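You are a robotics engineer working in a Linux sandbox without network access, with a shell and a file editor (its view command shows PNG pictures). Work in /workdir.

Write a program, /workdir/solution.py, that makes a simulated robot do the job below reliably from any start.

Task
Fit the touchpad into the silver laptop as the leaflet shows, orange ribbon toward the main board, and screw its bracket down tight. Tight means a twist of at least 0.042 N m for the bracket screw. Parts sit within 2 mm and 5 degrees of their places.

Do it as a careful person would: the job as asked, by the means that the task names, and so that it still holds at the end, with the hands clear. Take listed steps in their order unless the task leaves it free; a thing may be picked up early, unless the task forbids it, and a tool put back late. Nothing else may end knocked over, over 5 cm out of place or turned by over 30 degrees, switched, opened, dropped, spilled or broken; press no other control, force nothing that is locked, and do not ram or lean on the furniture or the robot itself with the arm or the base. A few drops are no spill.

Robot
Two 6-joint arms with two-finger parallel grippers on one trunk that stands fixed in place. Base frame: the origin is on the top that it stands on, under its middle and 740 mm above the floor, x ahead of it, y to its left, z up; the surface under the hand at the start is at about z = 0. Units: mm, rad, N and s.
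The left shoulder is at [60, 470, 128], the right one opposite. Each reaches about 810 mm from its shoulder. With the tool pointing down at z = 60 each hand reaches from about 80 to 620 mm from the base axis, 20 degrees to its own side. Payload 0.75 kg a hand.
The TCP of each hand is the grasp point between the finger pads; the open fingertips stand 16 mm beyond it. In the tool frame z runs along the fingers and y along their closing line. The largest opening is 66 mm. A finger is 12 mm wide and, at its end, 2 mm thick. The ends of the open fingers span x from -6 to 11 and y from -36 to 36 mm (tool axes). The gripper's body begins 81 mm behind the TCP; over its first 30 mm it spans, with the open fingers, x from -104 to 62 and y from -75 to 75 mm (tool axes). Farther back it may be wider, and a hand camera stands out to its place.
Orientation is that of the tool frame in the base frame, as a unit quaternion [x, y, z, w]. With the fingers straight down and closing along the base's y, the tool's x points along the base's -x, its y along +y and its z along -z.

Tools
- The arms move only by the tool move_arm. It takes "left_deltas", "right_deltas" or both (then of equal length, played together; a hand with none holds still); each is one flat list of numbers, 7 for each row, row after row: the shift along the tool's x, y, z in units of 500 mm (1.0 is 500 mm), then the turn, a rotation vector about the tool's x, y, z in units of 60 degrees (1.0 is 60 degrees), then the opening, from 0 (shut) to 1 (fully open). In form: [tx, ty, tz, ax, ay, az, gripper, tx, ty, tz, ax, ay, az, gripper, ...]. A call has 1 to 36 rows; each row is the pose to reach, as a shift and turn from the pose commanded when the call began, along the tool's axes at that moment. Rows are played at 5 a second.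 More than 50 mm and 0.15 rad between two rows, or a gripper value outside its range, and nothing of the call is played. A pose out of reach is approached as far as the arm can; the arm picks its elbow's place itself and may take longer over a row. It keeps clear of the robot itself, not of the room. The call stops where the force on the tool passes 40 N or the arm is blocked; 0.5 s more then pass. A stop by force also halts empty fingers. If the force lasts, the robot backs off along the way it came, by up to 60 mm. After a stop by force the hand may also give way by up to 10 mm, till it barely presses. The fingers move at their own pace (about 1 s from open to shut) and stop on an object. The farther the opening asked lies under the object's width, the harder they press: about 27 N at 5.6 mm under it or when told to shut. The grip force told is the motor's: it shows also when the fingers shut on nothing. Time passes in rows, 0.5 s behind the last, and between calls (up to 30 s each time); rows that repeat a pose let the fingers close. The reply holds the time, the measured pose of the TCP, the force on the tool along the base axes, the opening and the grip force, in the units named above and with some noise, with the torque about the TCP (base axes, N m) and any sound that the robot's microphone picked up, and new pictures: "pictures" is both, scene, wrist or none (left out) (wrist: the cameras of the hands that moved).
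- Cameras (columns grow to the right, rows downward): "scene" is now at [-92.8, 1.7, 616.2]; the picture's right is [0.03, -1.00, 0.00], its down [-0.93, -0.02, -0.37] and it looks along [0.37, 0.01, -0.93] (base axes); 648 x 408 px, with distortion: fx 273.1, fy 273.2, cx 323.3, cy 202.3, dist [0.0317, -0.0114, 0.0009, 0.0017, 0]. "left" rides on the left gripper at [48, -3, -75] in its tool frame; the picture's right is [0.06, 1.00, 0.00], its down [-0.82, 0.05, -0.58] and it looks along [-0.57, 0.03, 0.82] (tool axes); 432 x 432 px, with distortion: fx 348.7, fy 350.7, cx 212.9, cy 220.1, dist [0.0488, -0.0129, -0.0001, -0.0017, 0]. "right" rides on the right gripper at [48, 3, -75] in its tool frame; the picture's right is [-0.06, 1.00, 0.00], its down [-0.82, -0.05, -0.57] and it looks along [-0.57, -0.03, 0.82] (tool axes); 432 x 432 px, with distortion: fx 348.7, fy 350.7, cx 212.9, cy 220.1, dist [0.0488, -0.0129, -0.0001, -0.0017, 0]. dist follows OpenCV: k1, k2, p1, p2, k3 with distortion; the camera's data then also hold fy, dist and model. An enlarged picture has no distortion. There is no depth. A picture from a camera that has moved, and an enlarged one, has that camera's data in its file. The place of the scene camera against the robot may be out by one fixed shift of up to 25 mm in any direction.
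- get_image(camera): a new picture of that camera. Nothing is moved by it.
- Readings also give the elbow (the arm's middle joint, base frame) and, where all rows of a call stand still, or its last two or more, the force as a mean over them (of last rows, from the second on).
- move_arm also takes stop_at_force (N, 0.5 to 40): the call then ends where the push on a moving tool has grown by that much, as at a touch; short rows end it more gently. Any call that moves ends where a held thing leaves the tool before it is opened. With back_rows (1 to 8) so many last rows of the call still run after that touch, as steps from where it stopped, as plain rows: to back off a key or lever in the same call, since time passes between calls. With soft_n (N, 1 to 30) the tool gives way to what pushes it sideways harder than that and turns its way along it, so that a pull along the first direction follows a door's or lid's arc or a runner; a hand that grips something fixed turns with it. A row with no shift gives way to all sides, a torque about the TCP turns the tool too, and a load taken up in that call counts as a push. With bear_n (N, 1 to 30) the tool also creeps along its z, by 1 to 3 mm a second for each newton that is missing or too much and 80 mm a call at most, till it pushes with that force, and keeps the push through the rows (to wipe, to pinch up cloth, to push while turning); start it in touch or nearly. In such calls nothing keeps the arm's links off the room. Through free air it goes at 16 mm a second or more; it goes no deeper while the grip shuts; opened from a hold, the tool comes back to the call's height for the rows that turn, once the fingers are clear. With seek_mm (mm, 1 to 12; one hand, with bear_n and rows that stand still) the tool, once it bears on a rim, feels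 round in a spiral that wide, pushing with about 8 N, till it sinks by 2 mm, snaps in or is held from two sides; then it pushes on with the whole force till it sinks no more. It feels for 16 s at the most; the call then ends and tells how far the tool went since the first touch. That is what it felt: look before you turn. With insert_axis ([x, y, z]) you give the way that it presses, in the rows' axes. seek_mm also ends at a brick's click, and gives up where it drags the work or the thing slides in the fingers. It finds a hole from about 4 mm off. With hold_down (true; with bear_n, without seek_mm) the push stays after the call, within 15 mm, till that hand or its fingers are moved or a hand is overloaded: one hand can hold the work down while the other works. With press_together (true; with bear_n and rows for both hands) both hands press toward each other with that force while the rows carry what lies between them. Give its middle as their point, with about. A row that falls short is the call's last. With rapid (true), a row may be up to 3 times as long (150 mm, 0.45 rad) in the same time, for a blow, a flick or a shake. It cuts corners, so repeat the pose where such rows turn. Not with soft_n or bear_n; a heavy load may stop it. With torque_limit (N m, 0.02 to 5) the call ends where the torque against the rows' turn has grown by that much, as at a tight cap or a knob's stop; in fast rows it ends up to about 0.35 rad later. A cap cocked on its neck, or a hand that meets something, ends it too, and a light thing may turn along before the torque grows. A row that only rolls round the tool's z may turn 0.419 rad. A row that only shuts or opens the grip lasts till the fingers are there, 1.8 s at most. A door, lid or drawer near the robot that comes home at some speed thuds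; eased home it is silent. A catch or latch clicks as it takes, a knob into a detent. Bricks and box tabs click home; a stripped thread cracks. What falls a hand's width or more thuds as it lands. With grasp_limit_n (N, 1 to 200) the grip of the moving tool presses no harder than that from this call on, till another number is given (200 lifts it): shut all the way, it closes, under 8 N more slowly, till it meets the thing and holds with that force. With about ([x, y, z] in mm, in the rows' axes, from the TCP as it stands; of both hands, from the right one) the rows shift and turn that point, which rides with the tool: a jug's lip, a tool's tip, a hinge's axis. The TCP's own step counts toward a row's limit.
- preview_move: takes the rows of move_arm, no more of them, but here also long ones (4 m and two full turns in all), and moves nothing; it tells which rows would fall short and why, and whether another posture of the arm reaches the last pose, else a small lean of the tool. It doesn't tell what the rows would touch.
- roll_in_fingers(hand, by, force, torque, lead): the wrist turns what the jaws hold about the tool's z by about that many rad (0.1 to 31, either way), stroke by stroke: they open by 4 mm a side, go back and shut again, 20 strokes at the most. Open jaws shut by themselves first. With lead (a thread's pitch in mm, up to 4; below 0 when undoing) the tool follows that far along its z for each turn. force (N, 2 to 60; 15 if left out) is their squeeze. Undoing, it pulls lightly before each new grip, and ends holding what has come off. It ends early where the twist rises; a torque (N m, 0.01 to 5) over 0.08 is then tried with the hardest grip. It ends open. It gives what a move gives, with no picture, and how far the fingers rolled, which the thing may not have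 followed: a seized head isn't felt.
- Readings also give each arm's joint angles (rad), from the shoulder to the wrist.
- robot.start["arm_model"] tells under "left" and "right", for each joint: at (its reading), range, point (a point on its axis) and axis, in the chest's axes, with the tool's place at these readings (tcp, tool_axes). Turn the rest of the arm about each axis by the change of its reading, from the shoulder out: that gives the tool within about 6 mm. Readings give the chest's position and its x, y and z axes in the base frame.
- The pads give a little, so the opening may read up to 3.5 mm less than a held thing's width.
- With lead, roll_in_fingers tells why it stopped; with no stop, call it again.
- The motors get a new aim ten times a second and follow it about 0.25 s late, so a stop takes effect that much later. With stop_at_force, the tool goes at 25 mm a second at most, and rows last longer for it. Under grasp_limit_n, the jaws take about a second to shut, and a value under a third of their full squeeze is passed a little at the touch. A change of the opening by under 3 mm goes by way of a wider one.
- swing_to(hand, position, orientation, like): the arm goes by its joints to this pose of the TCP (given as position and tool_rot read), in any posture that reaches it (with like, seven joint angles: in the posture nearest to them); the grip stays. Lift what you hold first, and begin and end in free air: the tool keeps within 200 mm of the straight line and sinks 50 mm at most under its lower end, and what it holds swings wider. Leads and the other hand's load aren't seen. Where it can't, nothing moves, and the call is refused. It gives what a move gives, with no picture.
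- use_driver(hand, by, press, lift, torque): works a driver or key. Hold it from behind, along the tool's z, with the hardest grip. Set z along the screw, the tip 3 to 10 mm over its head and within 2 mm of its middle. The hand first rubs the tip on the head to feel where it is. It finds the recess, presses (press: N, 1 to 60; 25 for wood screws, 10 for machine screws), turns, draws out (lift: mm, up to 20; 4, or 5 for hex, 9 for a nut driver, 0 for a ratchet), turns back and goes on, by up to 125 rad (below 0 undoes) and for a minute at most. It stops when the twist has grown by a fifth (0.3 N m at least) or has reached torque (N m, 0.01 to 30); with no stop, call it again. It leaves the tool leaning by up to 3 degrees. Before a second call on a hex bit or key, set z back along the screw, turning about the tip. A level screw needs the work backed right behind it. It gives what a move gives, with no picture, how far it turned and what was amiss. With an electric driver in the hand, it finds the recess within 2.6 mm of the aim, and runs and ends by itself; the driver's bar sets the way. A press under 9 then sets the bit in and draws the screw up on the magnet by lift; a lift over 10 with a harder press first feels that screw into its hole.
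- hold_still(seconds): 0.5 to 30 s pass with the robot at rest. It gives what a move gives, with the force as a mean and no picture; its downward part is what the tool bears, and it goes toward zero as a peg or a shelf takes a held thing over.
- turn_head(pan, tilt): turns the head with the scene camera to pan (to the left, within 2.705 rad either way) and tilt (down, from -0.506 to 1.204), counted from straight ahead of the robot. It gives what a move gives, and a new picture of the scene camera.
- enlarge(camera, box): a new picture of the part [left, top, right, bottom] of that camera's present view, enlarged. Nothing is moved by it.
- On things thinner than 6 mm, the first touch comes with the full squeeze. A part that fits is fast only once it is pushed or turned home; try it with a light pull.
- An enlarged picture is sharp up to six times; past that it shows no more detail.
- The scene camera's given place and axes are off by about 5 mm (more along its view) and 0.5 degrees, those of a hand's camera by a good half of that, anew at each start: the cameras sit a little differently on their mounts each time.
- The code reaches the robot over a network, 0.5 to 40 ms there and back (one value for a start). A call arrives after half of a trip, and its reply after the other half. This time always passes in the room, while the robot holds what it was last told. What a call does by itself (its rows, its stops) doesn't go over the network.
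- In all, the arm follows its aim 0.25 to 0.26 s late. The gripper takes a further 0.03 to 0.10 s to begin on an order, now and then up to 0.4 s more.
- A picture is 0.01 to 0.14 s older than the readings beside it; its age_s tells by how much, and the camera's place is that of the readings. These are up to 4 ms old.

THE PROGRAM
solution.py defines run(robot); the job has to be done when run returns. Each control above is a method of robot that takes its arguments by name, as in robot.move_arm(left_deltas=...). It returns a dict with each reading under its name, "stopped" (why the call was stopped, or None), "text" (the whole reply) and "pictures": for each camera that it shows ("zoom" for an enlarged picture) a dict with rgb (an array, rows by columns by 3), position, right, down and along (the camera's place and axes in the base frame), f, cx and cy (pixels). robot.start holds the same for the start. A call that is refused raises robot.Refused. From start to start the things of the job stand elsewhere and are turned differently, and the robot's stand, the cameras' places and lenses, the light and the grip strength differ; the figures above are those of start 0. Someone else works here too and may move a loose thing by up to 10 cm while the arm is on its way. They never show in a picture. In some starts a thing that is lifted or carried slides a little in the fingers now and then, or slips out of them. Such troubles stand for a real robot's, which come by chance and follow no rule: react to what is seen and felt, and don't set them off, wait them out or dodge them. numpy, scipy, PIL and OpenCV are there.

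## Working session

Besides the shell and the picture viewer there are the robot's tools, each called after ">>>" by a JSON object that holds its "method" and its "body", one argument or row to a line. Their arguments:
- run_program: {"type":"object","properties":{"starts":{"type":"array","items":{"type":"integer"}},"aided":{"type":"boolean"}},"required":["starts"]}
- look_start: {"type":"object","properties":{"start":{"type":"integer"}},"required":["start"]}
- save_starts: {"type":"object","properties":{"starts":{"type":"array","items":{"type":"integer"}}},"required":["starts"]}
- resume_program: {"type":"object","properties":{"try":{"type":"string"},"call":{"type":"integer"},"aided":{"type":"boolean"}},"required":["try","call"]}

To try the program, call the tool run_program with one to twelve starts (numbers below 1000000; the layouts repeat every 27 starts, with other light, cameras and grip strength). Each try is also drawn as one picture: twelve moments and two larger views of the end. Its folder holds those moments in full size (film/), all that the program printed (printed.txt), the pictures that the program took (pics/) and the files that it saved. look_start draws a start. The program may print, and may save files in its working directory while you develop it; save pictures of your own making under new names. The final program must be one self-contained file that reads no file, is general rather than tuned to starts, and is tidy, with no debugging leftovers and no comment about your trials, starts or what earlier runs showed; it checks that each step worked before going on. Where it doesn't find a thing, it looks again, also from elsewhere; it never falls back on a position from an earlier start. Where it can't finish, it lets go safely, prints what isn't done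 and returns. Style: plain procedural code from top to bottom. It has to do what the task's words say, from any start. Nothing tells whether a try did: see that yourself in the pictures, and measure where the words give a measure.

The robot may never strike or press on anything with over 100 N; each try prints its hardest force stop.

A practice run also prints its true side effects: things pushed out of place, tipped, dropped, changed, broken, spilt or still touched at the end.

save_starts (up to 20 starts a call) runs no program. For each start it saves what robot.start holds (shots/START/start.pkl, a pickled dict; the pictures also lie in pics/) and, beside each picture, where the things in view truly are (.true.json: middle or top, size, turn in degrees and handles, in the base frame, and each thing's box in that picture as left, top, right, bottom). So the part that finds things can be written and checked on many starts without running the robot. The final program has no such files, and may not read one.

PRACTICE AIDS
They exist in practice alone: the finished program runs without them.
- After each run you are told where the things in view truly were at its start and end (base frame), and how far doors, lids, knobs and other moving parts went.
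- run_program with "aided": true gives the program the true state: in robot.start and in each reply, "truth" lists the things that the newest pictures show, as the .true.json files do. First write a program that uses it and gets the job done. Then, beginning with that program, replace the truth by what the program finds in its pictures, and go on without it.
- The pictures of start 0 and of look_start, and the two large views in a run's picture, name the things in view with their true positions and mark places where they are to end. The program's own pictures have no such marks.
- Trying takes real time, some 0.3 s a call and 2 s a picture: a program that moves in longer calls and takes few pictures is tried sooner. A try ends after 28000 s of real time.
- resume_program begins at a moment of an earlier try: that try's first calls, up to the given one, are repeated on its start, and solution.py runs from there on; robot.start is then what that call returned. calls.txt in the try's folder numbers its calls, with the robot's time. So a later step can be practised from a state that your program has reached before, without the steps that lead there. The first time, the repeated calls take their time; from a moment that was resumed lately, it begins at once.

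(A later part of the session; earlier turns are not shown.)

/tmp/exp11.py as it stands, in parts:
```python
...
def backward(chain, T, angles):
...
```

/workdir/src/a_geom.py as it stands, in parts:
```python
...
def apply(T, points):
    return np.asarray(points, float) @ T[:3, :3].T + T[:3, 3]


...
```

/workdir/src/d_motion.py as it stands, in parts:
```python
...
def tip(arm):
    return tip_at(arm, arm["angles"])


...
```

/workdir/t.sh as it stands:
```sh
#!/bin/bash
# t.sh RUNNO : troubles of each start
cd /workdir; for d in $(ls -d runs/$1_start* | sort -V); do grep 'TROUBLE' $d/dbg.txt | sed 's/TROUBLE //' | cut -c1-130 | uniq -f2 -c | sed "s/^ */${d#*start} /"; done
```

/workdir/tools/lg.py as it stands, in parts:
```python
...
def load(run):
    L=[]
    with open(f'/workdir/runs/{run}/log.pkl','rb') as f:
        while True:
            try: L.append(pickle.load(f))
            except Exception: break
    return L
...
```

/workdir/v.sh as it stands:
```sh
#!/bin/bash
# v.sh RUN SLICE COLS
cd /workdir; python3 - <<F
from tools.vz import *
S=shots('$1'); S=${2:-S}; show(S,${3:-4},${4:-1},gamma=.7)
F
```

>>> {"method": "run_program", "body": {
  "starts": [4,42,43,44,45,46,47,48,49,50,51,52],
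  "aided": true
}}

```text
start 4: the program ran to its end; ended at 1239 s after 883 calls; force stops 0; side effects: none; picture: runs/066_start4/film.png
truly, at the start (base frame, mm): green touchpad middle [283.0, 310.0, 14.0], turned -96.0 degrees; touchpad bracket middle [194.0, 324.0, 16.0], turned -101.0 degrees; small screwdriver middle [214.0, -189.0, 76.0], turned -78.0 degrees; leaflet middle [457.0, -34.0, 133.0], turned -91.0 degrees; silver laptop middle [208.0, 30.0, 10.0], turned -90.0 degrees; screwdriver stand middle [213.0, -188.0, 23.0], turned -78.0 degrees; parts board middle [238.0, 317.0, 6.0], turned -99.0 degrees; screw rack middle [101.0, -243.0, 7.0], turned -65.0 degrees; mug middle [520.0, 430.0, 48.0], turned 60.0 degrees; duct tape middle [530.0, -390.0, 24.0], turned -90.0 degrees
truly, at the end (base frame, mm): green touchpad middle [138.0, 29.0, 11.0], turned -90.0 degrees; touchpad bracket middle [138.0, 29.0, 18.0], turned -90.0 degrees; small screwdriver middle [213.0, -188.0, 76.0], turned -76.0 degrees; parts board middle [238.0, 317.0, 6.0], turned -99.0 degrees; screwdriver stand middle [213.0, -189.0, 23.0], turned -78.0 degrees; screw rack middle [101.0, -242.0, 7.0], turned -65.0 degrees; mug middle [520.0, 430.0, 48.0], turned 60.0 degrees; duct tape middle [530.0, -390.0, 24.0], turned -90.0 degrees; blue drive carton middle [250.0, -560.0, 9.0], turned -95.0 degrees; leaflet middle [457.0, -34.0, 133.0], turned -91.0 degrees; silver laptop middle [207.0, 29.0, 10.0], turned -90.0 degrees; green memory carton middle [110.0, -570.0, 9.0], turned -86.0 degrees
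truly, parts that move: flat brown box left side turns from 90 (shut) to 0 (open) degrees: 0 at the start, 0 to 0 on the way, 0 at the end; flat brown box left front ear turns from 90 (shut) to 0 (open) degrees: -0 at the start, -0 to -0 on the way, -0 at the end; flat brown box left back ear turns from 90 (shut) to 0 (open) degrees: 0 at the start, 0 to 0 on the way, 0 at the end
The touchpad and its bracket are in, and the four screws are tight.

start 42: the program ran to its end; ended at 1100 s after 771 calls; force stops 0; side effects: none; picture: runs/066_start42/film.png
truly, at the start (base frame, mm): green touchpad middle [286.0, 352.0, 14.0], turned -82.0 degrees; touchpad bracket middle [196.0, 344.0, 16.0], turned -87.0 degrees; small screwdriver middle [238.0, -279.0, 76.0], turned -127.0 degrees; leaflet middle [471.0, -53.0, 133.0], turned -91.0 degrees; silver laptop middle [208.0, 30.0, 10.0], turned -90.0 degrees; screwdriver stand middle [238.0, -278.0, 23.0], turned -127.0 degrees; duct tape middle [530.0, -390.0, 24.0], turned -90.0 degrees; screw rack middle [120.0, -258.0, 7.0], turned -74.0 degrees; parts board middle [241.0, 348.0, 6.0], turned -85.0 degrees; mug middle [520.0, 430.0, 48.0], turned 60.0 degrees; blue drive carton middle [250.0, -560.0, 9.0], turned -95.0 degrees
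truly, at the end (base frame, mm): green touchpad middle [138.0, 28.0, 11.0], turned -89.0 degrees; touchpad bracket middle [138.0, 28.0, 18.0], turned -89.0 degrees; small screwdriver middle [237.0, -278.0, 76.0], turned -124.0 degrees; screwdriver stand middle [237.0, -278.0, 23.0], turned -127.0 degrees; parts board middle [241.0, 348.0, 6.0], turned -85.0 degrees; screw rack middle [120.0, -257.0, 7.0], turned -74.0 degrees; mug middle [520.0, 430.0, 48.0], turned 60.0 degrees; leaflet middle [471.0, -53.0, 133.0], turned -91.0 degrees; duct tape middle [530.0, -390.0, 24.0], turned -90.0 degrees; blue drive carton middle [250.0, -560.0, 9.0], turned -95.0 degrees; silver laptop middle [207.0, 29.0, 10.0], turned -89.0 degrees; green memory carton middle [110.0, -570.0, 9.0], turned -86.0 degrees
truly, parts that move: flat brown box left side turns from 90 (shut) to 0 (open) degrees: 0 at the start, 0 to 0 on the way, 0 at the end; flat brown box left back ear turns from 90 (shut) to 0 (open) degrees: 0 at the start, 0 to 0 on the way, 0 at the end; flat brown box left lid wing turns from 90 (shut) to 0 (open) degrees: 0 at the start, 0 to 0 on the way, 0 at the end
The touchpad and its bracket are in, and the four screws are tight.

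start 43: the program ran to its end; ended at 1088 s after 749 calls; force stops 0; side effects: none; picture: runs/066_start43/film.png
truly, at the start (base frame, mm): green touchpad middle [251.0, 326.0, 14.0], turned -73.0 degrees; touchpad bracket middle [164.0, 304.0, 16.0], turned -78.0 degrees; small screwdriver middle [303.0, -205.0, 76.0], turned -81.0 degrees; screwdriver stand middle [302.0, -204.0, 23.0], turned -81.0 degrees; leaflet middle [485.0, 39.0, 133.0], turned -85.0 degrees; silver laptop middle [208.0, 30.0, 10.0], turned -90.0 degrees; screw rack middle [171.0, -243.0, 7.0], turned -85.0 degrees; duct tape middle [530.0, -390.0, 24.0], turned -90.0 degrees; parts board middle [207.0, 315.0, 6.0], turned -76.0 degrees; mug middle [520.0, 430.0, 48.0], turned 60.0 degrees; blue drive carton middle [250.0, -560.0, 9.0], turned -95.0 degrees
truly, at the end (base frame, mm): green touchpad middle [139.0, 30.0, 11.0], turned -90.0 degrees; touchpad bracket middle [139.0, 30.0, 18.0], turned -90.0 degrees; small screwdriver middle [303.0, -204.0, 76.0], turned -83.0 degrees; screwdriver stand middle [302.0, -204.0, 23.0], turned -81.0 degrees; parts board middle [207.0, 315.0, 6.0], turned -76.0 degrees; screw rack middle [171.0, -243.0, 7.0], turned -85.0 degrees; mug middle [520.0, 430.0, 48.0], turned 60.0 degrees; duct tape middle [530.0, -390.0, 24.0], turned -90.0 degrees; blue drive carton middle [250.0, -560.0, 9.0], turned -95.0 degrees; leaflet middle [485.0, 39.0, 133.0], turned -85.0 degrees; silver laptop middle [208.0, 30.0, 10.0], turned -90.0 degrees; green memory carton middle [110.0, -570.0, 9.0], turned -86.0 degrees
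truly, parts that move: flat brown box left side turns from 90 (shut) to 0 (open) degrees: 0 at the start, 0 to 0 on the way, 0 at the end; flat brown box left back ear turns from 90 (shut) to 0 (open) degrees: 0 at the start, 0 to 0 on the way, 0 at the end; flat brown box left lid wing turns from 90 (shut) to 0 (open) degrees: 0 at the start, 0 to 0 on the way, 0 at the end
The touchpad and its bracket are in, and the four screws are tight.

start 44: the program ran to its end; ended at 1072 s after 750 calls; force stops 0; side effects: none; picture: runs/066_start44/film.png
truly, at the start (base frame, mm): green touchpad middle [162.0, 310.0, 14.0], turned -83.0 degrees; touchpad bracket middle [72.0, 303.0, 16.0], turned -88.0 degrees; small screwdriver middle [317.0, -268.0, 76.0], turned -66.0 degrees; leaflet middle [454.0, 59.0, 133.0], turned -91.0 degrees; silver laptop middle [208.0, 30.0, 10.0], turned -90.0 degrees; screwdriver stand middle [316.0, -268.0, 23.0], turned -66.0 degrees; parts board middle [117.0, 306.0, 6.0], turned -86.0 degrees; screw rack middle [28.0, -129.0, 7.0], turned -117.0 degrees; duct tape middle [530.0, -390.0, 24.0], turned -90.0 degrees; mug middle [520.0, 430.0, 48.0], turned 60.0 degrees
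truly, at the end (base frame, mm): green touchpad middle [140.0, 30.0, 11.0], turned -90.0 degrees; touchpad bracket middle [140.0, 30.0, 18.0], turned -90.0 degrees; small screwdriver middle [317.0, -268.0, 76.0], turned -62.0 degrees; screwdriver stand middle [317.0, -267.0, 23.0], turned -66.0 degrees; parts board middle [117.0, 306.0, 6.0], turned -86.0 degrees; leaflet middle [454.0, 59.0, 133.0], turned -91.0 degrees; mug middle [520.0, 430.0, 48.0], turned 60.0 degrees; duct tape middle [530.0, -390.0, 24.0], turned -90.0 degrees; blue drive carton middle [250.0, -560.0, 9.0], turned -95.0 degrees; silver laptop middle [209.0, 30.0, 10.0], turned -90.0 degrees; screw rack middle [28.0, -128.0, 7.0], turned -117.0 degrees; green memory carton middle [110.0, -570.0, 9.0], turned -86.0 degrees
truly, parts that move: flat brown box left back ear turns from 90 (shut) to 0 (open) degrees: 0 at the start, 0 to 0 on the way, 0 at the end; flat brown box left lid wing turns from 90 (shut) to 0 (open) degrees: 0 at the start, 0 to 0 on the way, 0 at the end
The touchpad and its bracket are in, and the four screws are tight.

start 45: the program ran to its end; ended at 1141 s after 758 calls; force stops 0; side effects: none; picture: runs/066_start45/film.png
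truly, at the start (base frame, mm): green touchpad middle [254.0, 337.0, 14.0], turned -74.0 degrees; touchpad bracket middle [166.0, 318.0, 16.0], turned -79.0 degrees; small screwdriver middle [299.0, -267.0, 76.0], turned -97.0 degrees; leaflet middle [492.0, -45.0, 133.0], turned -87.0 degrees; silver laptop middle [208.0, 30.0, 10.0], turned -90.0 degrees; screwdriver stand middle [298.0, -266.0, 23.0], turned -97.0 degrees; screw rack middle [175.0, -215.0, 7.0], turned -95.0 degrees; parts board middle [210.0, 327.0, 6.0], turned -77.0 degrees; mug middle [520.0, 430.0, 48.0], turned 60.0 degrees; duct tape middle [530.0, -390.0, 24.0], turned -90.0 degrees
truly, at the end (base frame, mm): green touchpad middle [139.0, 31.0, 11.0], turned -90.0 degrees; touchpad bracket middle [139.0, 31.0, 18.0], turned -90.0 degrees; small screwdriver middle [299.0, -265.0, 76.0], turned -92.0 degrees; screwdriver stand middle [299.0, -266.0, 23.0], turned -97.0 degrees; parts board middle [210.0, 327.0, 6.0], turned -77.0 degrees; screw rack middle [174.0, -216.0, 7.0], turned -95.0 degrees; mug middle [520.0, 430.0, 48.0], turned 60.0 degrees; duct tape middle [530.0, -390.0, 24.0], turned -90.0 degrees; leaflet middle [492.0, -45.0, 133.0], turned -87.0 degrees; blue drive carton middle [250.0, -560.0, 9.0], turned -95.0 degrees; silver laptop middle [208.0, 31.0, 10.0], turned -90.0 degrees; green memory carton middle [110.0, -570.0, 9.0], turned -86.0 degrees
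truly, parts that move: flat brown box left side turns from 90 (shut) to 0 (open) degrees: 0 at the start, 0 to 0 on the way, 0 at the end; flat brown box left back ear turns from 90 (shut) to 0 (open) degrees: 0 at the start, 0 to 0 on the way, 0 at the end; flat brown box left lid wing turns from 90 (shut) to 0 (open) degrees: 0 at the start, 0 to 0 on the way, 0 at the end
The touchpad and its bracket are in, and the four screws are tight.

start 46: the program ran to its end; ended at 1217 s after 853 calls; force stops 0; side effects: none; picture: runs/066_start46/film.png
truly, at the start (base frame, mm): green touchpad middle [227.0, 295.0, 14.0], turned -87.0 degrees; touchpad bracket middle [137.0, 295.0, 16.0], turned -92.0 degrees; silver laptop middle [208.0, 30.0, 10.0], turned -90.0 degrees; leaflet middle [482.0, 33.0, 133.0], turned -92.0 degrees; small screwdriver middle [197.0, -251.0, 76.0], turned -95.0 degrees; screwdriver stand middle [197.0, -250.0, 23.0], turned -95.0 degrees; parts board middle [182.0, 295.0, 6.0], turned -90.0 degrees; duct tape middle [530.0, -390.0, 24.0], turned -90.0 degrees; blue drive carton middle [250.0, -560.0, 9.0], turned -95.0 degrees; screw rack middle [10.0, -238.0, 7.0], turned -78.0 degrees
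truly, at the end (base frame, mm): green touchpad middle [139.0, 29.0, 11.0], turned -90.0 degrees; touchpad bracket middle [139.0, 29.0, 18.0], turned -90.0 degrees; small screwdriver middle [196.0, -251.0, 76.0], turned -97.0 degrees; screwdriver stand middle [196.0, -250.0, 23.0], turned -95.0 degrees; parts board middle [182.0, 295.0, 6.0], turned -90.0 degrees; mug middle [520.0, 430.0, 48.0], turned 60.0 degrees; duct tape middle [530.0, -390.0, 24.0], turned -90.0 degrees; blue drive carton middle [250.0, -560.0, 9.0], turned -95.0 degrees; leaflet middle [482.0, 33.0, 133.0], turned -92.0 degrees; screw rack middle [10.0, -238.0, 7.0], turned -78.0 degrees; silver laptop middle [208.0, 29.0, 10.0], turned -90.0 degrees; green memory carton middle [110.0, -570.0, 9.0], turned -86.0 degrees
truly, parts that move: flat brown box left front ear turns from 90 (shut) to 0 (open) degrees: -0 at the start, -0 to -0 on the way, -0 at the end; flat brown box left side turns from 90 (shut) to 0 (open) degrees: 0 at the start, 0 to 0 on the way, 0 at the end
The touchpad and its bracket are in, and the four screws are tight.

start 47: the program ran to its end; ended at 891 s after 644 calls; force stops 0; side effects: none; picture: runs/066_start47/film.png
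truly, at the start (base frame, mm): green touchpad middle [302.0, 369.0, 14.0], turned -59.0 degrees; touchpad bracket middle [223.0, 327.0, 16.0], turned -64.0 degrees; small screwdriver middle [226.0, -237.0, 76.0], turned -93.0 degrees; leaflet middle [497.0, -32.0, 133.0], turned -82.0 degrees; silver laptop middle [208.0, 30.0, 10.0], turned -90.0 degrees; duct tape middle [530.0, -390.0, 24.0], turned -90.0 degrees; screwdriver stand middle [225.0, -236.0, 23.0], turned -93.0 degrees; parts board middle [262.0, 348.0, 6.0], turned -62.0 degrees; screw rack middle [95.0, -285.0, 7.0], turned -81.0 degrees; blue drive carton middle [250.0, -560.0, 9.0], turned -95.0 degrees; mug middle [520.0, 430.0, 48.0], turned 60.0 degrees
truly, at the end (base frame, mm): green touchpad middle [139.0, 28.0, 11.0], turned -90.0 degrees; touchpad bracket middle [139.0, 29.0, 18.0], turned -90.0 degrees; screwdriver stand middle [228.0, -249.0, 23.0], turned -94.0 degrees; small screwdriver middle [341.0, -217.0, 10.0], turned 109.0 degrees; parts board middle [262.0, 348.0, 6.0], turned -62.0 degrees; screw rack middle [95.0, -285.0, 7.0], turned -81.0 degrees; mug middle [520.0, 430.0, 48.0], turned 60.0 degrees; duct tape middle [530.0, -390.0, 24.0], turned -90.0 degrees; blue drive carton middle [250.0, -560.0, 9.0], turned -95.0 degrees; silver laptop middle [208.0, 29.0, 10.0], turned -90.0 degrees; leaflet middle [497.0, -32.0, 133.0], turned -82.0 degrees; green memory carton middle [110.0, -570.0, 9.0], turned -86.0 degrees
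truly, parts that move: flat brown box left front ear turns from 90 (shut) to 0 (open) degrees: -0 at the start, -0 to -0 on the way, -0 at the end; flat brown box left side turns from 90 (shut) to 0 (open) degrees: 0 at the start, 0 to 0 on the way, 0 at the end; flat brown box left back ear turns from 90 (shut) to 0 (open) degrees: 0 at the start, 0 to 0 on the way, 0 at the end
Stopped, because the screwdriver was not seen in the fingers. Not done: tighten screw 1, tighten screw 2, tighten screw 3, tighten screw 4, put the screwdriver back, take the hands clear.

start 48: the program ran to its end; ended at 1243 s after 809 calls; force stops 0; side effects: none; picture: runs/066_start48/film.png
truly, at the start (base frame, mm): green touchpad middle [287.0, 302.0, 14.0], turned -101.0 degrees; touchpad bracket middle [200.0, 325.0, 16.0], turned -106.0 degrees; leaflet middle [480.0, -74.0, 133.0], turned -93.0 degrees; small screwdriver middle [284.0, -200.0, 76.0], turned -117.0 degrees; silver laptop middle [208.0, 30.0, 10.0], turned -90.0 degrees; duct tape middle [530.0, -390.0, 24.0], turned -90.0 degrees; screwdriver stand middle [283.0, -199.0, 23.0], turned -117.0 degrees; parts board middle [244.0, 313.0, 6.0], turned -104.0 degrees; blue drive carton middle [250.0, -560.0, 9.0], turned -95.0 degrees; screw rack middle [79.0, -251.0, 7.0], turned -62.0 degrees
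truly, at the end (base frame, mm): green touchpad middle [140.0, 27.0, 11.0], turned -89.0 degrees; touchpad bracket middle [139.0, 27.0, 18.0], turned -89.0 degrees; small screwdriver middle [284.0, -199.0, 76.0], turned -119.0 degrees; parts board middle [244.0, 313.0, 6.0], turned -104.0 degrees; screwdriver stand middle [283.0, -199.0, 23.0], turned -117.0 degrees; screw rack middle [79.0, -252.0, 7.0], turned -62.0 degrees; mug middle [520.0, 430.0, 48.0], turned 60.0 degrees; leaflet middle [480.0, -74.0, 133.0], turned -93.0 degrees; blue drive carton middle [250.0, -560.0, 9.0], turned -95.0 degrees; duct tape middle [530.0, -390.0, 24.0], turned -90.0 degrees; silver laptop middle [209.0, 27.0, 10.0], turned -89.0 degrees; green memory carton middle [110.0, -570.0, 9.0], turned -86.0 degrees
truly, parts that move: flat brown box left side turns from 90 (shut) to 0 (open) degrees: 0 at the start, 0 to 0 on the way, 0 at the end; flat brown box left back ear turns from 90 (shut) to 0 (open) degrees: 0 at the start, 0 to 0 on the way, 0 at the end
The touchpad and its bracket are in, and the four screws are tight.

start 49: the program ran to its end; ended at 1174 s after 782 calls; force stops 0; side effects: none; picture: runs/066_start49/film.png
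truly, at the start (base frame, mm): green touchpad middle [108.0, 329.0, 14.0], turned -85.0 degrees; touchpad bracket middle [18.0, 325.0, 16.0], turned -90.0 degrees; leaflet middle [493.0, 64.0, 133.0], turned -80.0 degrees; small screwdriver middle [354.0, -252.0, 76.0], turned -102.0 degrees; silver laptop middle [208.0, 30.0, 10.0], turned -90.0 degrees; screwdriver stand middle [354.0, -251.0, 23.0], turned -102.0 degrees; screw rack middle [172.0, -268.0, 7.0], turned -93.0 degrees; duct tape middle [530.0, -390.0, 24.0], turned -90.0 degrees; mug middle [520.0, 430.0, 48.0], turned 60.0 degrees; parts board middle [63.0, 327.0, 6.0], turned -88.0 degrees
truly, at the end (base frame, mm): green touchpad middle [139.0, 27.0, 11.0], turned -89.0 degrees; touchpad bracket middle [139.0, 27.0, 18.0], turned -89.0 degrees; small screwdriver middle [351.0, -253.0, 76.0], turned -102.0 degrees; screwdriver stand middle [352.0, -252.0, 23.0], turned -102.0 degrees; screw rack middle [173.0, -268.0, 7.0], turned -93.0 degrees; mug middle [520.0, 430.0, 48.0], turned 60.0 degrees; leaflet middle [493.0, 64.0, 133.0], turned -80.0 degrees; duct tape middle [530.0, -390.0, 24.0], turned -90.0 degrees; parts board middle [63.0, 327.0, 6.0], turned -88.0 degrees; blue drive carton middle [250.0, -560.0, 9.0], turned -95.0 degrees; silver laptop middle [208.0, 27.0, 10.0], turned -89.0 degrees; green memory carton middle [110.0, -570.0, 9.0], turned -86.0 degrees
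truly, parts that move: flat brown box left side turns from 90 (shut) to 0 (open) degrees: 0 at the start, 0 to 0 on the way, 0 at the end; flat brown box left back ear turns from 90 (shut) to 0 (open) degrees: 0 at the start, 0 to 0 on the way, 0 at the end; flat brown box left front ear turns from 90 (shut) to 0 (open) degrees: -0 at the start, -0 to -0 on the way, -0 at the end
The touchpad and its bracket are in, and the four screws are tight.

start 50: the program ran to its end; ended at 1161 s after 762 calls; force stops 0; side effects: none; picture: runs/066_start50/film.png
truly, at the start (base frame, mm): green touchpad middle [282.0, 303.0, 14.0], turned -87.0 degrees; touchpad bracket middle [192.0, 303.0, 16.0], turned -92.0 degrees; leaflet middle [483.0, 10.0, 133.0], turned -101.0 degrees; small screwdriver middle [231.0, -229.0, 76.0], turned -64.0 degrees; silver laptop middle [208.0, 30.0, 10.0], turned -90.0 degrees; screwdriver stand middle [230.0, -229.0, 23.0], turned -64.0 degrees; duct tape middle [530.0, -390.0, 24.0], turned -90.0 degrees; screw rack middle [104.0, -273.0, 7.0], turned -91.0 degrees; parts board middle [237.0, 303.0, 6.0], turned -90.0 degrees; blue drive carton middle [250.0, -560.0, 9.0], turned -95.0 degrees
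truly, at the end (base frame, mm): green touchpad middle [139.0, 31.0, 11.0], turned -90.0 degrees; touchpad bracket middle [139.0, 31.0, 18.0], turned -90.0 degrees; small screwdriver middle [230.0, -228.0, 76.0], turned -59.0 degrees; parts board middle [237.0, 303.0, 6.0], turned -90.0 degrees; screwdriver stand middle [230.0, -229.0, 23.0], turned -64.0 degrees; screw rack middle [104.0, -273.0, 7.0], turned -91.0 degrees; mug middle [520.0, 430.0, 48.0], turned 60.0 degrees; duct tape middle [530.0, -390.0, 24.0], turned -90.0 degrees; blue drive carton middle [250.0, -560.0, 9.0], turned -95.0 degrees; silver laptop middle [208.0, 31.0, 10.0], turned -90.0 degrees; leaflet middle [483.0, 10.0, 133.0], turned -101.0 degrees; green memory carton middle [110.0, -570.0, 9.0], turned -86.0 degrees
truly, parts that move: flat brown box left side turns from 90 (shut) to 0 (open) degrees: 0 at the start, 0 to 0 on the way, 0 at the end; flat brown box left back ear turns from 90 (shut) to 0 (open) degrees: 0 at the start, 0 to 0 on the way, 0 at the end; flat brown box left lid wing turns from 90 (shut) to 0 (open) degrees: 0 at the start, 0 to 0 on the way, 0 at the end
The touchpad and its bracket are in, and the four screws are tight.

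start 51: the program ran to its end; ended at 2001 s after 1175 calls; force stops 0; side effects: none; picture: runs/066_start51/film.png
truly, at the start (base frame, mm): green touchpad middle [194.0, 298.0, 14.0], turned -90.0 degrees; touchpad bracket middle [104.0, 303.0, 16.0], turned -95.0 degrees; leaflet middle [457.0, 62.0, 133.0], turned -85.0 degrees; small screwdriver middle [217.0, -279.0, 76.0], turned -77.0 degrees; silver laptop middle [208.0, 30.0, 10.0], turned -90.0 degrees; screwdriver stand middle [216.0, -279.0, 23.0], turned -77.0 degrees; duct tape middle [530.0, -390.0, 24.0], turned -90.0 degrees; screw rack middle [66.0, -240.0, 7.0], turned -92.0 degrees; parts board middle [149.0, 300.0, 6.0], turned -93.0 degrees; blue drive carton middle [250.0, -560.0, 9.0], turned -95.0 degrees; mug middle [520.0, 430.0, 48.0], turned 60.0 degrees
truly, at the end (base frame, mm): green touchpad middle [138.0, 24.0, 11.0], turned -89.0 degrees; touchpad bracket middle [138.0, 24.0, 18.0], turned -89.0 degrees; small screwdriver middle [217.0, -278.0, 76.0], turned -81.0 degrees; screwdriver stand middle [216.0, -279.0, 23.0], turned -77.0 degrees; parts board middle [149.0, 300.0, 6.0], turned -93.0 degrees; leaflet middle [457.0, 62.0, 133.0], turned -85.0 degrees; mug middle [520.0, 430.0, 48.0], turned 60.0 degrees; duct tape middle [530.0, -390.0, 24.0], turned -90.0 degrees; screw rack middle [66.0, -240.0, 7.0], turned -92.0 degrees; blue drive carton middle [250.0, -560.0, 9.0], turned -95.0 degrees; silver laptop middle [207.0, 25.0, 10.0], turned -89.0 degrees; green memory carton middle [110.0, -570.0, 9.0], turned -86.0 degrees
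truly, parts that move: flat brown box left front ear turns from 90 (shut) to 0 (open) degrees: -0 at the start, -0 to -0 on the way, -0 at the end; flat brown box left side turns from 90 (shut) to 0 (open) degrees: 0 at the start, 0 to 0 on the way, 0 at the end; flat brown box left back ear turns from 90 (shut) to 0 (open) degrees: 0 at the start, 0 to 0 on the way, 0 at the end; flat brown box left lid wing turns from 90 (shut) to 0 (open) degrees: 0 at the start, 0 to 0 on the way, 0 at the end
The touchpad and its bracket are in, and the four screws are tight.

start 52: the program ran to its end; ended at 1103 s after 765 calls; force stops 0; side effects: none; picture: runs/066_start52/film.png
truly, at the start (base frame, mm): green touchpad middle [250.0, 337.0, 14.0], turned -79.0 degrees; touchpad bracket middle [161.0, 324.0, 16.0], turned -84.0 degrees; leaflet middle [489.0, 103.0, 133.0], turned -100.0 degrees; silver laptop middle [208.0, 30.0, 10.0], turned -90.0 degrees; small screwdriver middle [191.0, -212.0, 76.0], turned -111.0 degrees; duct tape middle [530.0, -390.0, 24.0], turned -90.0 degrees; screwdriver stand middle [190.0, -211.0, 23.0], turned -111.0 degrees; blue drive carton middle [250.0, -560.0, 9.0], turned -95.0 degrees; screw rack middle [83.0, -272.0, 7.0], turned -71.0 degrees; parts board middle [205.0, 331.0, 6.0], turned -82.0 degrees; mug middle [520.0, 430.0, 48.0], turned 60.0 degrees
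truly, at the end (base frame, mm): green touchpad middle [140.0, 31.0, 11.0], turned -90.0 degrees; touchpad bracket middle [139.0, 31.0, 18.0], turned -90.0 degrees; small screwdriver middle [191.0, -209.0, 76.0], turned -108.0 degrees; parts board middle [205.0, 331.0, 6.0], turned -82.0 degrees; screwdriver stand middle [191.0, -211.0, 23.0], turned -111.0 degrees; leaflet middle [489.0, 103.0, 133.0], turned -100.0 degrees; screw rack middle [83.0, -271.0, 7.0], turned -71.0 degrees; mug middle [520.0, 430.0, 48.0], turned 60.0 degrees; blue drive carton middle [250.0, -560.0, 9.0], turned -95.0 degrees; duct tape middle [530.0, -390.0, 24.0], turned -90.0 degrees; silver laptop middle [208.0, 31.0, 10.0], turned -90.0 degrees; green memory carton middle [110.0, -570.0, 9.0], turned -86.0 degrees
truly, parts that move: flat brown box left back ear turns from 90 (shut) to 0 (open) degrees: 0 at the start, 0 to 0 on the way, 0 at the end; flat brown box left lid wing turns from 90 (shut) to 0 (open) degrees: 0 at the start, 0 to 0 on the way, 0 at the end
The touchpad and its bracket are in, and the four screws are tight.
```

```bash
cd /workdir; ./t.sh 066; grep -c "SHORT LIFT" runs/066*/dbg.txt | cut -d: -f2 | tr '\n' ' '; echo;  sed -n '/STEP tighten screw 1/,$p' runs/066_start47/dbg.txt | cut -c1-175 | head -50
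```

```text
4 2 [56 45s] fit_part the touchpad slipped out of the fingers
4 1 [102 84s] fit_part the fingers did not get hold of the touchpad
47 5 [521 704s] drive_screw the screwdriver was not seen in the fingers
47 1 [547 722s] put_driver_back the screwdriver was not seen in the fingers
47 1 [571 765s] put_driver_back the hand felt nothing firm under it
47 1 [603 827s] put_driver_back the screwdriver did not go into its stand
47 1 [626 867s] put_driver_back row 1 steps farther than a row can; nothing moved
47 1 [636 873s] put_driver_back the screwdriver was not seen in the fingers
51 1 [640 1017s] drive_screw a screw does not get tight
2 1 3 0 1 6 4 4 3 3 5 8 
[370 459s] STEP tighten screw 1 669
[371 459s] grasp screwdriver's stand [ 222.64 -232.04   51.5 ] -1.6 0.0
[379 468s] locate screwdriver's stand 0.64 0.88 [-0.84  1.97 -4.24 -0.19  0.16  0.  ] @ [ 221.8  -230.07    3.76]
[381 469s] locate screwdriver 0.86 1.0 [ 0.08 -1.68  3.97  0.34 -0.44 -0.  ] @ [ 221.88 -231.75  143.73]
[384 473s] locate screwdriver 0.51 0.9 [-0.3   0.34 -0.37  0.24  0.4   0.  ] @ [ 221.58 -231.41  143.36]
[391 479s] palm 0 [ 0.68 -0.15  0.95 -0.2  -0.22 -0.26] [-0.3 -0.4  6.3]
[392 480s] palm 2 [ 1.57  0.83  0.98  0.14 -0.29 -0.02] [-2.9 -1.  13.4]
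[393 481s] grab screwdriver 12.2 [ -0.78   0.65 -91.61   0.16  -0.31   0.01]
[399 489s] locate screwdriver 1.0 0.96 [-0.    0.   -0.   -0.34 -0.29  0.  ] @ [132.91 -49.77 180.54]
[399 489s] bit [ 0.45  0.96 43.5 ] [ -0.   -0.  -92.5]
[399 489s] locate bit 0.41 0.58 [-2.66 -1.56 -0.01 -1.28  0.78  3.07] @ [130.93 -52.75  44.54]
[399 489s] locate bit 0.53 0.9 [-1.09 -1.37  0.02 -1.34  0.89 13.62] @ [132.5  -52.55  44.57]
[399 489s] locate bit 0.52 0.97 [-1.08 -1.37  0.01 -1.37  0.21 -1.27] @ [132.51 -52.56  44.56]
[399 489s] locate bit 0.47 0.97 [ -1.09  -1.37   0.    -1.33  -0.19 -16.15] @ [132.51 -52.56  44.56]
[399 489s] locate bit 0.41 0.97 [ -1.11  -1.41  -0.01  -1.65  -0.07 -30.21] @ [132.49 -52.59  44.55]
[399 489s] locate bit 0.43 0.66 [-2.22 -1.48  0.   -1.11  0.15 -6.89] @ [131.37 -52.67  44.56]
[399 489s] FOUND BIT 0.97 [-0.95  2.   43.47] [  2.12  -1.59 -92.45]
[404 493s] locate screwdriver 1.0 1.0 [-0.   -0.    0.   -0.01 -0.08  0.  ] @ [115.61  93.97 160.47]
[404 493s] bit [-0.89  2.19 43.46] [  2.12  -1.59 -92.45]
[404 493s] locate screw's head 0.68 1.0 [-0.61 -1.34 -0.01 -0.    0.   -0.  ] @ [117.56  91.25  20.29]
[405 496s] tap -4 [-0.47  0.38  4.2 ] -1.0 0.8
[406 498s] tap 1.0 [0.9  1.63 3.97] 2.9 0.29
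[407 501s] tap -2.37 [0.2  0.61 4.17] 1.6 0.6
[408 503s] tap -4 [-0.12 -1.69  1.78] -1.5 0.25
[409 506s] tap -4 [0.8  1.02 6.14] 1.0 1.18
[410 508s] tap -4 [0.76 1.2  4.12] -2.5 0.79
[411 511s] tap 1.0 [0.55 1.74 4.01] 1.9 0.44
[412 514s] tap -2.41 [-0.36 -1.64  2.39] -1.7 0.16
[413 516s] tap -0.79 [-0.74 -0.04  0.1 ] -2.0 0.07
[414 518s] tap 1.5 [ 0.02 -0.35 -1.63] -2.0 0.19
[415 521s] tap 3.23 [-0.05  0.16 -1.65] -0.8 0.2
[416 524s] tap 3.25 [-0.04 -0.01 -1.64] 0.6 0.18
[417 526s] tap 1.6 [ 0.87 -0.36 -1.16] -2.7 0.19
[418 527s] pressed [ 0.94 -0.62 -3.36] [ 0.9  6.9 11.8] 0.44
[419 528s] STOP ['stopped in row 2 (right hand): the torque grew by the amount asked; the commanded pose is now the measured one'] [116.89  93.13  61.59] [-1.  -2.3  0.5]
[419 528s] STROKE 2.75 [ 0.53 -0.68] -0.63 [-1.  -2.3  0.5] 0.39 -2.68 True 0.01 12.9 [125, 87, 17] y-175 t0
[420 530s] SHORT LIFT 18 6.52
[425 533s] locate screwdriver 1.0 1.0 [ 0.    0.   -0.   -0.93  0.41 -0.02] @ [113.46  93.7  163.91]
[425 533s] bit [-3.3   2.25 43.38] [  2.12  -1.59 -92.45]
[425 533s] locate screw's head 0.68 0.95 [ 0.02  0.09 -0.01 -0.   -0.   -0.  ] @ [117.78  91.71  21.52]
[426 535s] tap -4 [-2.74  0.82 11.13] -3.3 1.61
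[427 538s] tap -4 [-1.37  0.69  4.22] -2.3 0.83
[428 540s] tap 1.0 [-0.58  0.38 -0.48] -3.3 0.27
[429 543s] tap 2.08 [0.22 1.42 1.33] -1.1 0.16
[430 546s] tap 0.27 [-0.14 -0.77  0.73] -1.9 0.27
[431 548s] tap 0.87 [-0.29  0.41  0.23] -2.9 0.32
[432 551s] tap 1.37 [ 0.14 -0.64  0.63] -2.3 0.18
[433 553s] tap 1.6 [-0.54  0.73  1.79] 2.1 0.34
[434 556s] tap 1.6 [-0.28  1.65  1.89] -0.9 0.27
[435 558s] tap 1.6 [ 1.16 -1.1   1.09] -0.4 0.16
```

```bash
cd /workdir; sed -n '/STEP tighten screw 1/,$p' runs/066_start47/dbg.txt | grep "STROKE\| bit \[\|pressed\|TROUBLE" | cut -c1-150 | sed -n 5,30p; ./v.sh 066_start47 '[s for s in S if 383<s["n"]<430 and (s["name"]!="bit" or 0)][:6]+[s for s in S if s["name"]=="bit"][2:3]' 4 1
```

```text
[425 533s] bit [-3.3   2.25 43.38] [  2.12  -1.59 -92.45]
[437 562s] pressed [-0.83 -1.61 -4.19] [-1.7 -8.8  4.3] 0.68
[437 562s] STROKE 3.37 [-0.83 -1.61] -0.82 [-1.7 -8.8  4.3] 0.68 -2.79 False 0.03 12.9 [125, 87, 17] y-175 t0
[442 566s] bit [-3.99  2.29 43.35] [  2.12  -1.59 -92.45]
[451 587s] pressed [-0.42 -1.77 -3.54] [-0.3 -3.6  8.4] 0.78
[451 587s] STROKE 2.75 [-0.42 -1.77] -0.79 [-0.3 -3.6  8.4] 0.78 -2.79 False -0.01 12.9 [125, 87, 17] y-175 t0
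[456 590s] bit [-3.94  2.19 43.36] [  2.12  -1.59 -92.45]
[465 612s] pressed [ 0.56 -0.12 -3.64] [1.5 2.7 9.5] 0.52
[465 612s] STROKE 2.75 [ 0.56 -0.12] -0.89 [1.5 2.7 9.5] 0.52 -2.79 False 0.02 12.6 [125, 87, 17] y-175 t0
[470 616s] bit [-4.09  2.04 43.36] [  2.12  -1.59 -92.45]
[477 632s] pressed [ 1.17 -1.12 -3.95] [-0.1 -2.1  9.1] 0.8
[477 632s] STROKE 2.75 [ 1.17 -1.12] -1.2 [-0.1 -2.1  9.1] 0.8 -2.79 False -0.06 12.6 [125, 87, 17] y-175 t0
[482 636s] bit [-4.15  2.05 43.35] [  2.12  -1.59 -92.45]
[491 657s] pressed [-0.24 -0.59 -3.73] [-0.1 -8.7  8.1] 0.66
[491 657s] STROKE 2.75 [-0.24 -0.59] -0.98 [-0.1 -8.7  8.1] 0.66 -2.79 False -0.01 12.6 [125, 87, 17] y-175 t0
[496 661s] bit [-4.27  2.01 43.35] [  2.12  -1.59 -92.45]
[504 680s] pressed [-0.64 -0.59 -3.93] [ -1.7 -14.5   3.5] 0.8
[504 680s] STROKE 2.75 [-0.64 -0.59] -1.18 [ -1.7 -14.5   3.5] 0.8 -2.79 False -0.02 12.6 [125, 87, 17] y-175 t0
[509 684s] bit [-4.38  1.97 43.35] [  2.12  -1.59 -92.45]
[516 700s] pressed [ 1.11 -0.82 -3.92] [1.6 6.2 9.8] 0.61
[516 700s] STROKE 2.75 [ 1.11 -0.82] -1.17 [1.6 6.2 9.8] 0.61 -2.79 False 0.01 12.6 [125, 87, 17] y-175 t0
[521 704s] TROUBLE drive_screw the screwdriver was not seen in the fingers
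[528 710s] TROUBLE drive_screw the screwdriver was not seen in the fingers
[530 710s] TROUBLE drive_screw the screwdriver was not seen in the fingers
[532 711s] TROUBLE drive_screw the screwdriver was not seen in the fingers
[534 712s] TROUBLE drive_screw the screwdriver was not seen in the fingers
```

View /tmp/a.png

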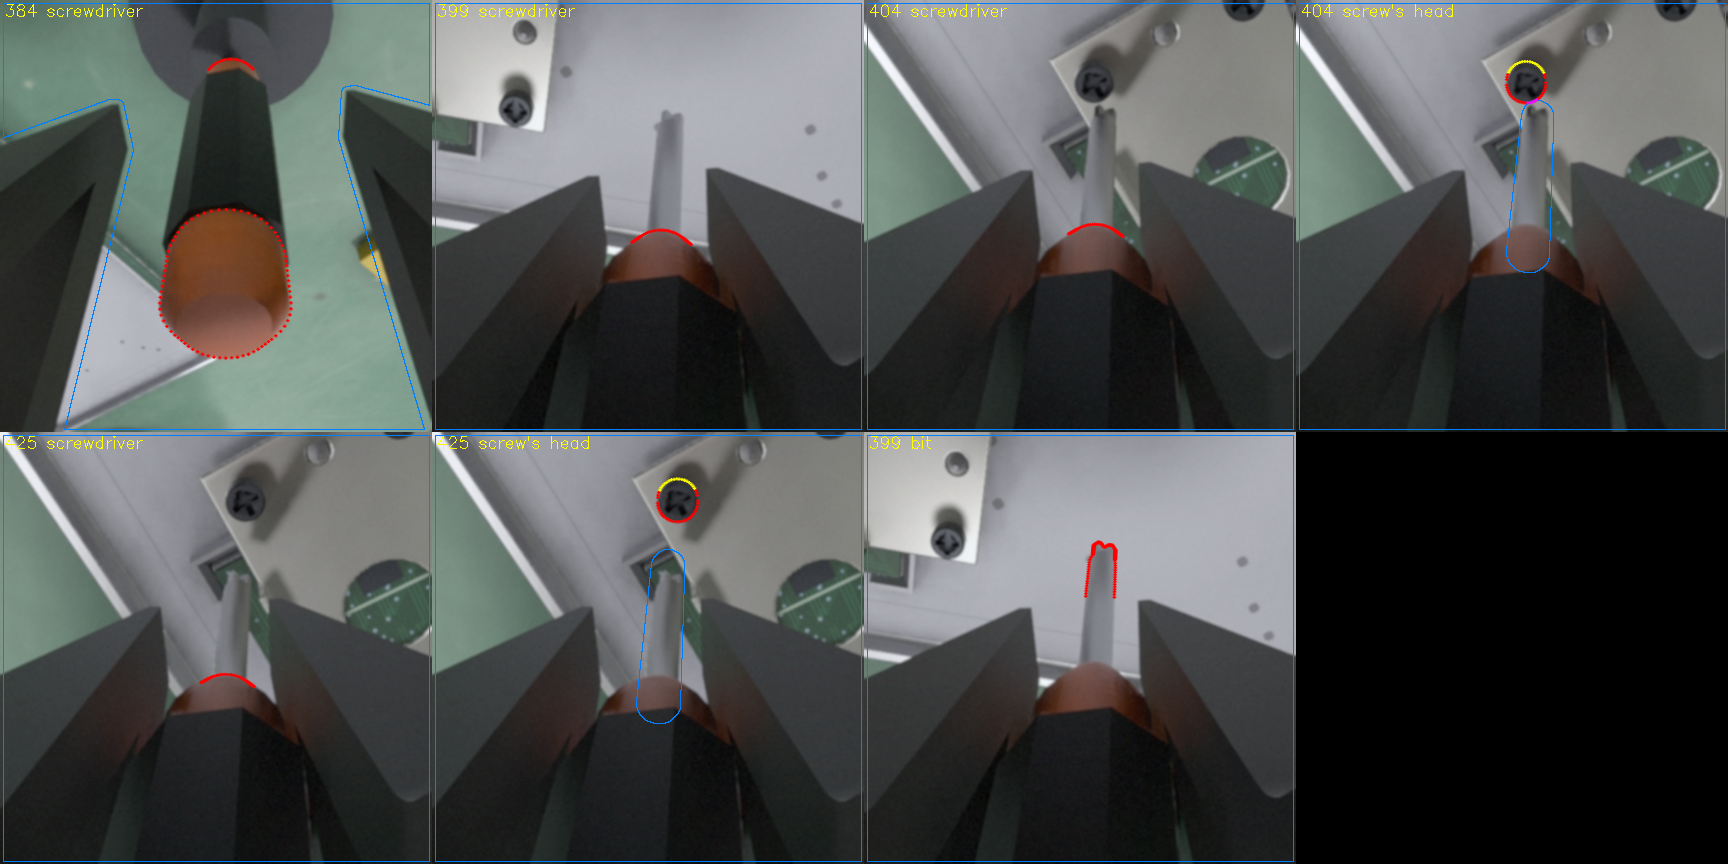

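```bash
cd /workdir; python3 - <<'E'
from tools.vz import *
L=load('066_start47')
for i in list(range(402,421))+list(range(426,438)):
    l=L[i]
    if l['what']!='move_arm': continue
    A=L[i+1]['arms']['right']; T=tip(A)
    print(l['n'],np.round(apply(T,(-.9,2.2,43.5)),1),'q',np.round(A['angles'][1:5]*1000),'lag',np.round((backward(A['chain'],A['aim'],A['angles'])-A['angles'])*1000)[:5],'m',np.round(l['arms']['right']['lag'][[1,2,4]].ravel()*1000),A['force'])
E
sed -n '/STEP tighten screw 1/,$p' runs/066_start51/dbg.txt | grep "STROKE\|TROUBLE\|STEP\|FOUND" | sed 's/[][]/ /g' | awk '{if($3=="STROKE") print $1,$4,$5,$6,$7,$12,$13,$(NF-2),$(NF-1); else print}' | tr '\n' '|' | cut -c1-4500
```

```text
402 [117.8  88.5  27.2] q [ 842.  718.    3. 1613.] lag [ -2. -30.  21.  18. -13.] m [-13.   5.  10.   7.  -9.   1.] [ 2.1 13.   2. ]
403 [117.6  87.4  24.6] q [ 841.  729.    4. 1608.] lag [ -2. -29.  10.  17.  -7.] m [-13.   5.  10.   7.  -9.   1.] [ 0.8 15.8  2.2]
405 [116.2  82.7  18.8] q [ 769.  882.    3. 1496.] lag [-3. -3. -5. 16.  0.] m [-13.   5.  10.   7.  -9.   1.] [ -2.2 -15.2  -1. ]
406 [117.5  83.9  18.5] q [ 790.  845.    2. 1522.] lag [ -1.  -5.  16.  16. -15.] m [-13.   5.  10.   7.  -9.   1.] [ -1.3 -15.4   2.9]
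407 [116.8  82.9  18.7] q [ 775.  871.    3. 1504.] lag [-1. -3.  1. 16. -2.] m [-13.   5.  10.   7.  -9.   1.] [ -2.5 -15.7   1.6]
408 [117.2  87.2  22. ] q [ 808.  800.    2. 1549.] lag [-2. -5. -9. 17.  1.] m [-13.   5.  10.   7.  -9.   1.] [ -2.  -15.2  -1.5]
409 [118.1  89.9  26.4] q [ 798.  803.    3. 1539.] lag [-0. -1. -7. 16.  3.] m [-13.   5.  10.   7.  -9.   1.] [-0.6 -5.   1. ]
410 [118.1  90.   24.4] q [ 810.  788.    3. 1549.] lag [-0. -9.  5. 17. -3.] m [-13.   5.  10.   7.  -9.   1.] [ -2.4 -16.2  -2.5]
411 [117.9  90.6  24.3] q [ 823.  765.    2. 1566.] lag [-1. -4. 12. 19. -8.] m [-13.   5.  10.   7.  -9.   1.] [ -1.8 -15.8   1.9]
412 [117.   87.2  22.6] q [ 810.  793.    2. 1556.] lag [-2. -4. -5. 20. -1.] m [-13.   5.  10.   7.  -9.   1.] [ -0.6 -13.   -1.7]
413 [116.6  88.8  20.4] q [ 823.  778.    3. 1560.] lag [ -3. -11.   5.  19.  -5.] m [-13.   5.  10.   7.  -9.   1.] [ -2.1 -15.7  -2. ]
414 [117.3  88.5  18.6] q [ 827.  775.    3. 1562.] lag [-1. -7.  0. 17. -3.] m [-13.   5.  10.   7.  -9.   1.] [ -2.4 -17.1  -2. ]
415 [117.3  89.   18.6] q [ 830.  770.    3. 1564.] lag [-2. -4.  0. 18. -3.] m [-13.   5.  10.   7.  -9.   1.] [ -2.3 -17.2  -0.8]
416 [117.3  88.8  18.6] q [ 828.  773.    3. 1562.] lag [-2. -2. -3. 18. -0.] m [-13.   5.  10.   7.  -9.   1.] [ -3.  -16.1   0.6]
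417 [118.6  91.3  20.3] q [ 845.  737.    3. 1583.] lag [-0. -7.  2. 18. -5.] m [-13.   5.  10.   7.  -9.   1.] [ -2.6 -15.2  -2.7]
418 [118.7  91.   18.1] q [ 850.  733.    3. 1585.] lag [ 0.  4. 15. 18. -7.] m [-13.   5.  10.   7.  -9.   1.] [ 0.9  6.9 11.8]
419 [118.3  90.9  18.1] q [ 849.  735.    4. 1583.] lag [0. 0. 0. 0. 0.] m [-13.   5.  10.   7.  -9.   1.] [-1.  -2.3  0.5]
420 [115.4  91.   29.6] q [ 849.  697.   16. 1622.] lag [ -1.  -4. -25.   3.  16.] m [-13.   5.  10.   7.  -9.   1.] [-1.6 -6.1 -4.7]
426 [115.8  92.3  32.6] q [ 808.  764.   21. 1566.] lag [ 2. 10. -7. -1.  1.] m [-13.   5.  10.   7.  -9.   1.] [ -1.8 -16.7  -3.3]
427 [117.1  92.2  25.6] q [ 824.  757.   12. 1567.] lag [ -0.  14. -18.  -0.  12.] m [-13.   5.  10.   7.  -9.   1.] [ -2.6 -13.6  -2.3]
428 [117.9  91.9  20.9] q [ 843.  738.    9. 1580.] lag [ -0.  13. -15.   0.  10.] m [-13.   5.  10.   7.  -9.   1.] [ -1.9 -16.8  -3.3]
429 [118.7  92.9  22.7] q [ 851.  717.    7. 1593.] lag [ 0.  9.  2.  1. -1.] m [-13.   5.  10.   7.  -9.   1.] [ -2.3 -18.9  -1.1]
430 [118.4  90.7  22.1] q [ 835.  749.    9. 1576.] lag [  1.  19. -25.  -1.  15.] m [-13.   5.  10.   7.  -9.   1.] [ -2.1 -13.8  -1.9]
431 [118.2  91.9  21.6] q [ 848.  725.    9. 1591.] lag [ 0.  7. -2. -1.  0.] m [-13.   5.  10.   7.  -9.   1.] [ -2.6 -16.9  -2.9]
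432 [118.6  90.9  22. ] q [ 840.  740.    7. 1583.] lag [  0.  17. -19.   1.  10.] m [-13.   5.  10.   7.  -9.   1.] [ -1.7 -16.1  -2.3]
433 [118.3  94.8  23.8] q [ 857.  702.    9. 1599.] lag [  0.  18. -16.  -1.  10.] m [-13.   5.  10.   7.  -9.   1.] [-1.1 -8.   2.1]
434 [118.6  95.7  23.9] q [ 871.  675.    9. 1616.] lag [ 0.  4. 11. -2. -6.] m [-13.   5.  10.   7.  -9.   1.] [ -1.9 -12.7  -0.9]
435 [120.   93.   23.1] q [ 856.  705.    5. 1602.] lag [  2.  19. -19.   1.  10.] m [-13.   5.  10.   7.  -9.   1.] [ -1.7 -14.8  -0.4]
436 [117.8  93.2  20.5] q [ 859.  708.    7. 1598.] lag [ -2.  17. -25.   1.  15.] m [-13.   5.  10.   7.  -9.   1.] [ -2.7 -16.6  -2.7]
437 [118.   92.5  17.8] q [ 867.  704.    7. 1602.] lag [ -1.  27. -11.   1.  10.] m [-13.   5.  10.   7.  -9.   1.] [-1.7 -8.8  4.3]
 325 415s  STEP tighten screw 1 598| 351 442s  FOUND BIT 1.0  -1.74 -1.41 43.47     1.96   1.45 -92.45 |366 5.47 -2.77 -2.02 3.43 2.79 False 16 y-137|374 5.03 -2.64 -1.8 2.27 2.79 False 16 y-53|385 4.58 -7.36 0.15 -1.74 2.79 False 16 y171|393 4.13 -6.79 1.5 -1.88 2.79 False 16 y75|405 3.69 -2.73 -5.45 -1.81 0.97 True 16 y21|425 2.75 0.25 0.42 2.76 -2.76 False 16 y21|442 2.75 0.12 0.83 2.83 -2.76 False 16 y21|461 2.83 0.73 0.45 2.85 -2.76 False 16 y21|478 2.75 0.73 1.34 1.66 -2.76 False 16 y21|495 2.75 0.99 0.41 2.76 -2.76 False 16 y22|512 2.92 1.1 -0.01 2.75 -2.76 False 16 y22|530 2.75 0.85 -0.33 2.85 -2.76 False 16 y22|547 2.75 0.67 -0.26 2.94 -2.76 False 16 y22|565 2.81 0.6 -0.16 2.94 -2.77 False 16 y22|582 2.94 0.57 0.05 2.76 -2.77 False 16 y22|601 2.75 -0.05 0.07 3.12 -2.76 False 16 y22|621 2.75 2.77 -0.15 0.37 -2.76 False 16 y22|638 2.94 1.39 0.26 2.75 -2.76 False 16 y22| 640 1017s  TROUBLE drive_screw a screw does not get tight| 645 1022s  FOUND BIT 1.0   3.8   2.53 43.49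     0.4   -2.17 -92.38 |662 4.56 -0.26 -0.63 1.75 0.64 False 15 y-173|670 4.12 -0.51 -0.79 1.52 0.65 False 15 y6|679 3.67 -0.2 -0.54 1.33 0.64 False 15 y-174|693 3.22 -0.4 0.97 3.95 -2.75 False 15 y-175|705 3.64 -0.04 -0.62 1.13 0.64 False 14 y6|713 3.2 0.1 0.04 0.8 0.65 False 14 y-175|721 3.05 0.23 0.22 0.63 0.09 True 14 y42| 723 1200s  STEP tighten screw 2 1783| 728 1204s  FOUND BIT 1.0   3.68  2.21 43.51     0.29  -2.04 -92.39 |743 5.77 -0.01 -0.16 4.77 -1.44 True 17 y102|759 5.95 0.14 -0.14 3.13 2.79 False 16 y147|767 5.51 -0.01 0.3 4.04 2.8 False 16 y-99|776 5.06 -0.17 -0.04 3.74 2.79 False 15 y-39|787 4.62 0.13 -0.12 3.13 2.79 False 15 y86|801 4.17 -1.41 -0.27 3.34 -2.75 False 15 y86|813 4.35 -1.4 -0.47 3.2 -2.76 False 15 y88|823 4.56 -1.7 -0.47 1.94 -2.76 False 15 y102|841 4.44 -1.67 -0.97 2.04 -2.76 False 15 y104|858 4.28 -0.13 1.25 4.27 -2.76 False 15 y104|873 4.38 -1.42 -0.8 1.92 -2.76 False 15 y104|894 4.44 0.12 -0.06 1.26 2.79 False 15 y148|902 4.0 -1.02 -0.64 2.43 2.8 False 14 y-156|913 3.55 0.14 0.01 1.01 0.03 True 14 y28|926 3.44 -0.76 -0.46 1.21 -1.25 True 14 y23| 928 1558s  STEP tighten screw 3 2310| 934 1563s  FOUND BIT 0.98   3.81  1.97 43.51     0.17  -1.89 -92.39 |951 5.58 0.12 0.28 4.32 2.79 False 16 y-126|960 5.14 0.58 0.25 2.55 2.79 False 16 y-28|968 4.69 0.27 0.57 3.56 2.79 False 16 y53|978 4.25 0.32 0.54 1.77 2.79 False 15 y150|986 3.8 0.57 0.21 1.46 2.79 False 15 y-116|994 3.35 0.07 0.03 2.44 2.79 False 14 y-59|1002 3.05 0.53 0.33 2.19 2.17 True 14 y55|1022 3.25 0.29 0.18 1.1 -1.63 True 14 y36|1035 3.35 -0.01 0. 0.92 -1.38 True 14 y34| 1037 1762s  STEP tighten screw 4 2638| 1043 1767s  FOUND BIT 1.0   3.78  1.85 43.51     0.18  -1.86 -92.39 |1059 5.83 -0. 0.04 4.45 2.79 False 16 y-124|1067 5.38 0.24 0.1 4.15 2.8 False 16 y-52|1075 4.93 0.15 0.08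 3.47 2.79 False 16 y22|1089 4.49 0.12 0.4 1.88 2.8 False 15 y61|1097 4.04 -0.72 -0.22 2.47 2.79 False 15 y130|1111 3.6 -0.18 0.19 2.52 -1.32 True 15 y46|1127 3.66 0.29 0.3 2.29 2.79 False 14 y179|1135 3.22 0.03 -0.19 0.66 1.45 True 14 y46|1147 3.2 -0.16 -0.15 1.03 -1.55 True 14 y43| 1149 1961s  STEP put the screwdriver back 2948| 1172 1995s  STEP take the hands clear 2991|
```

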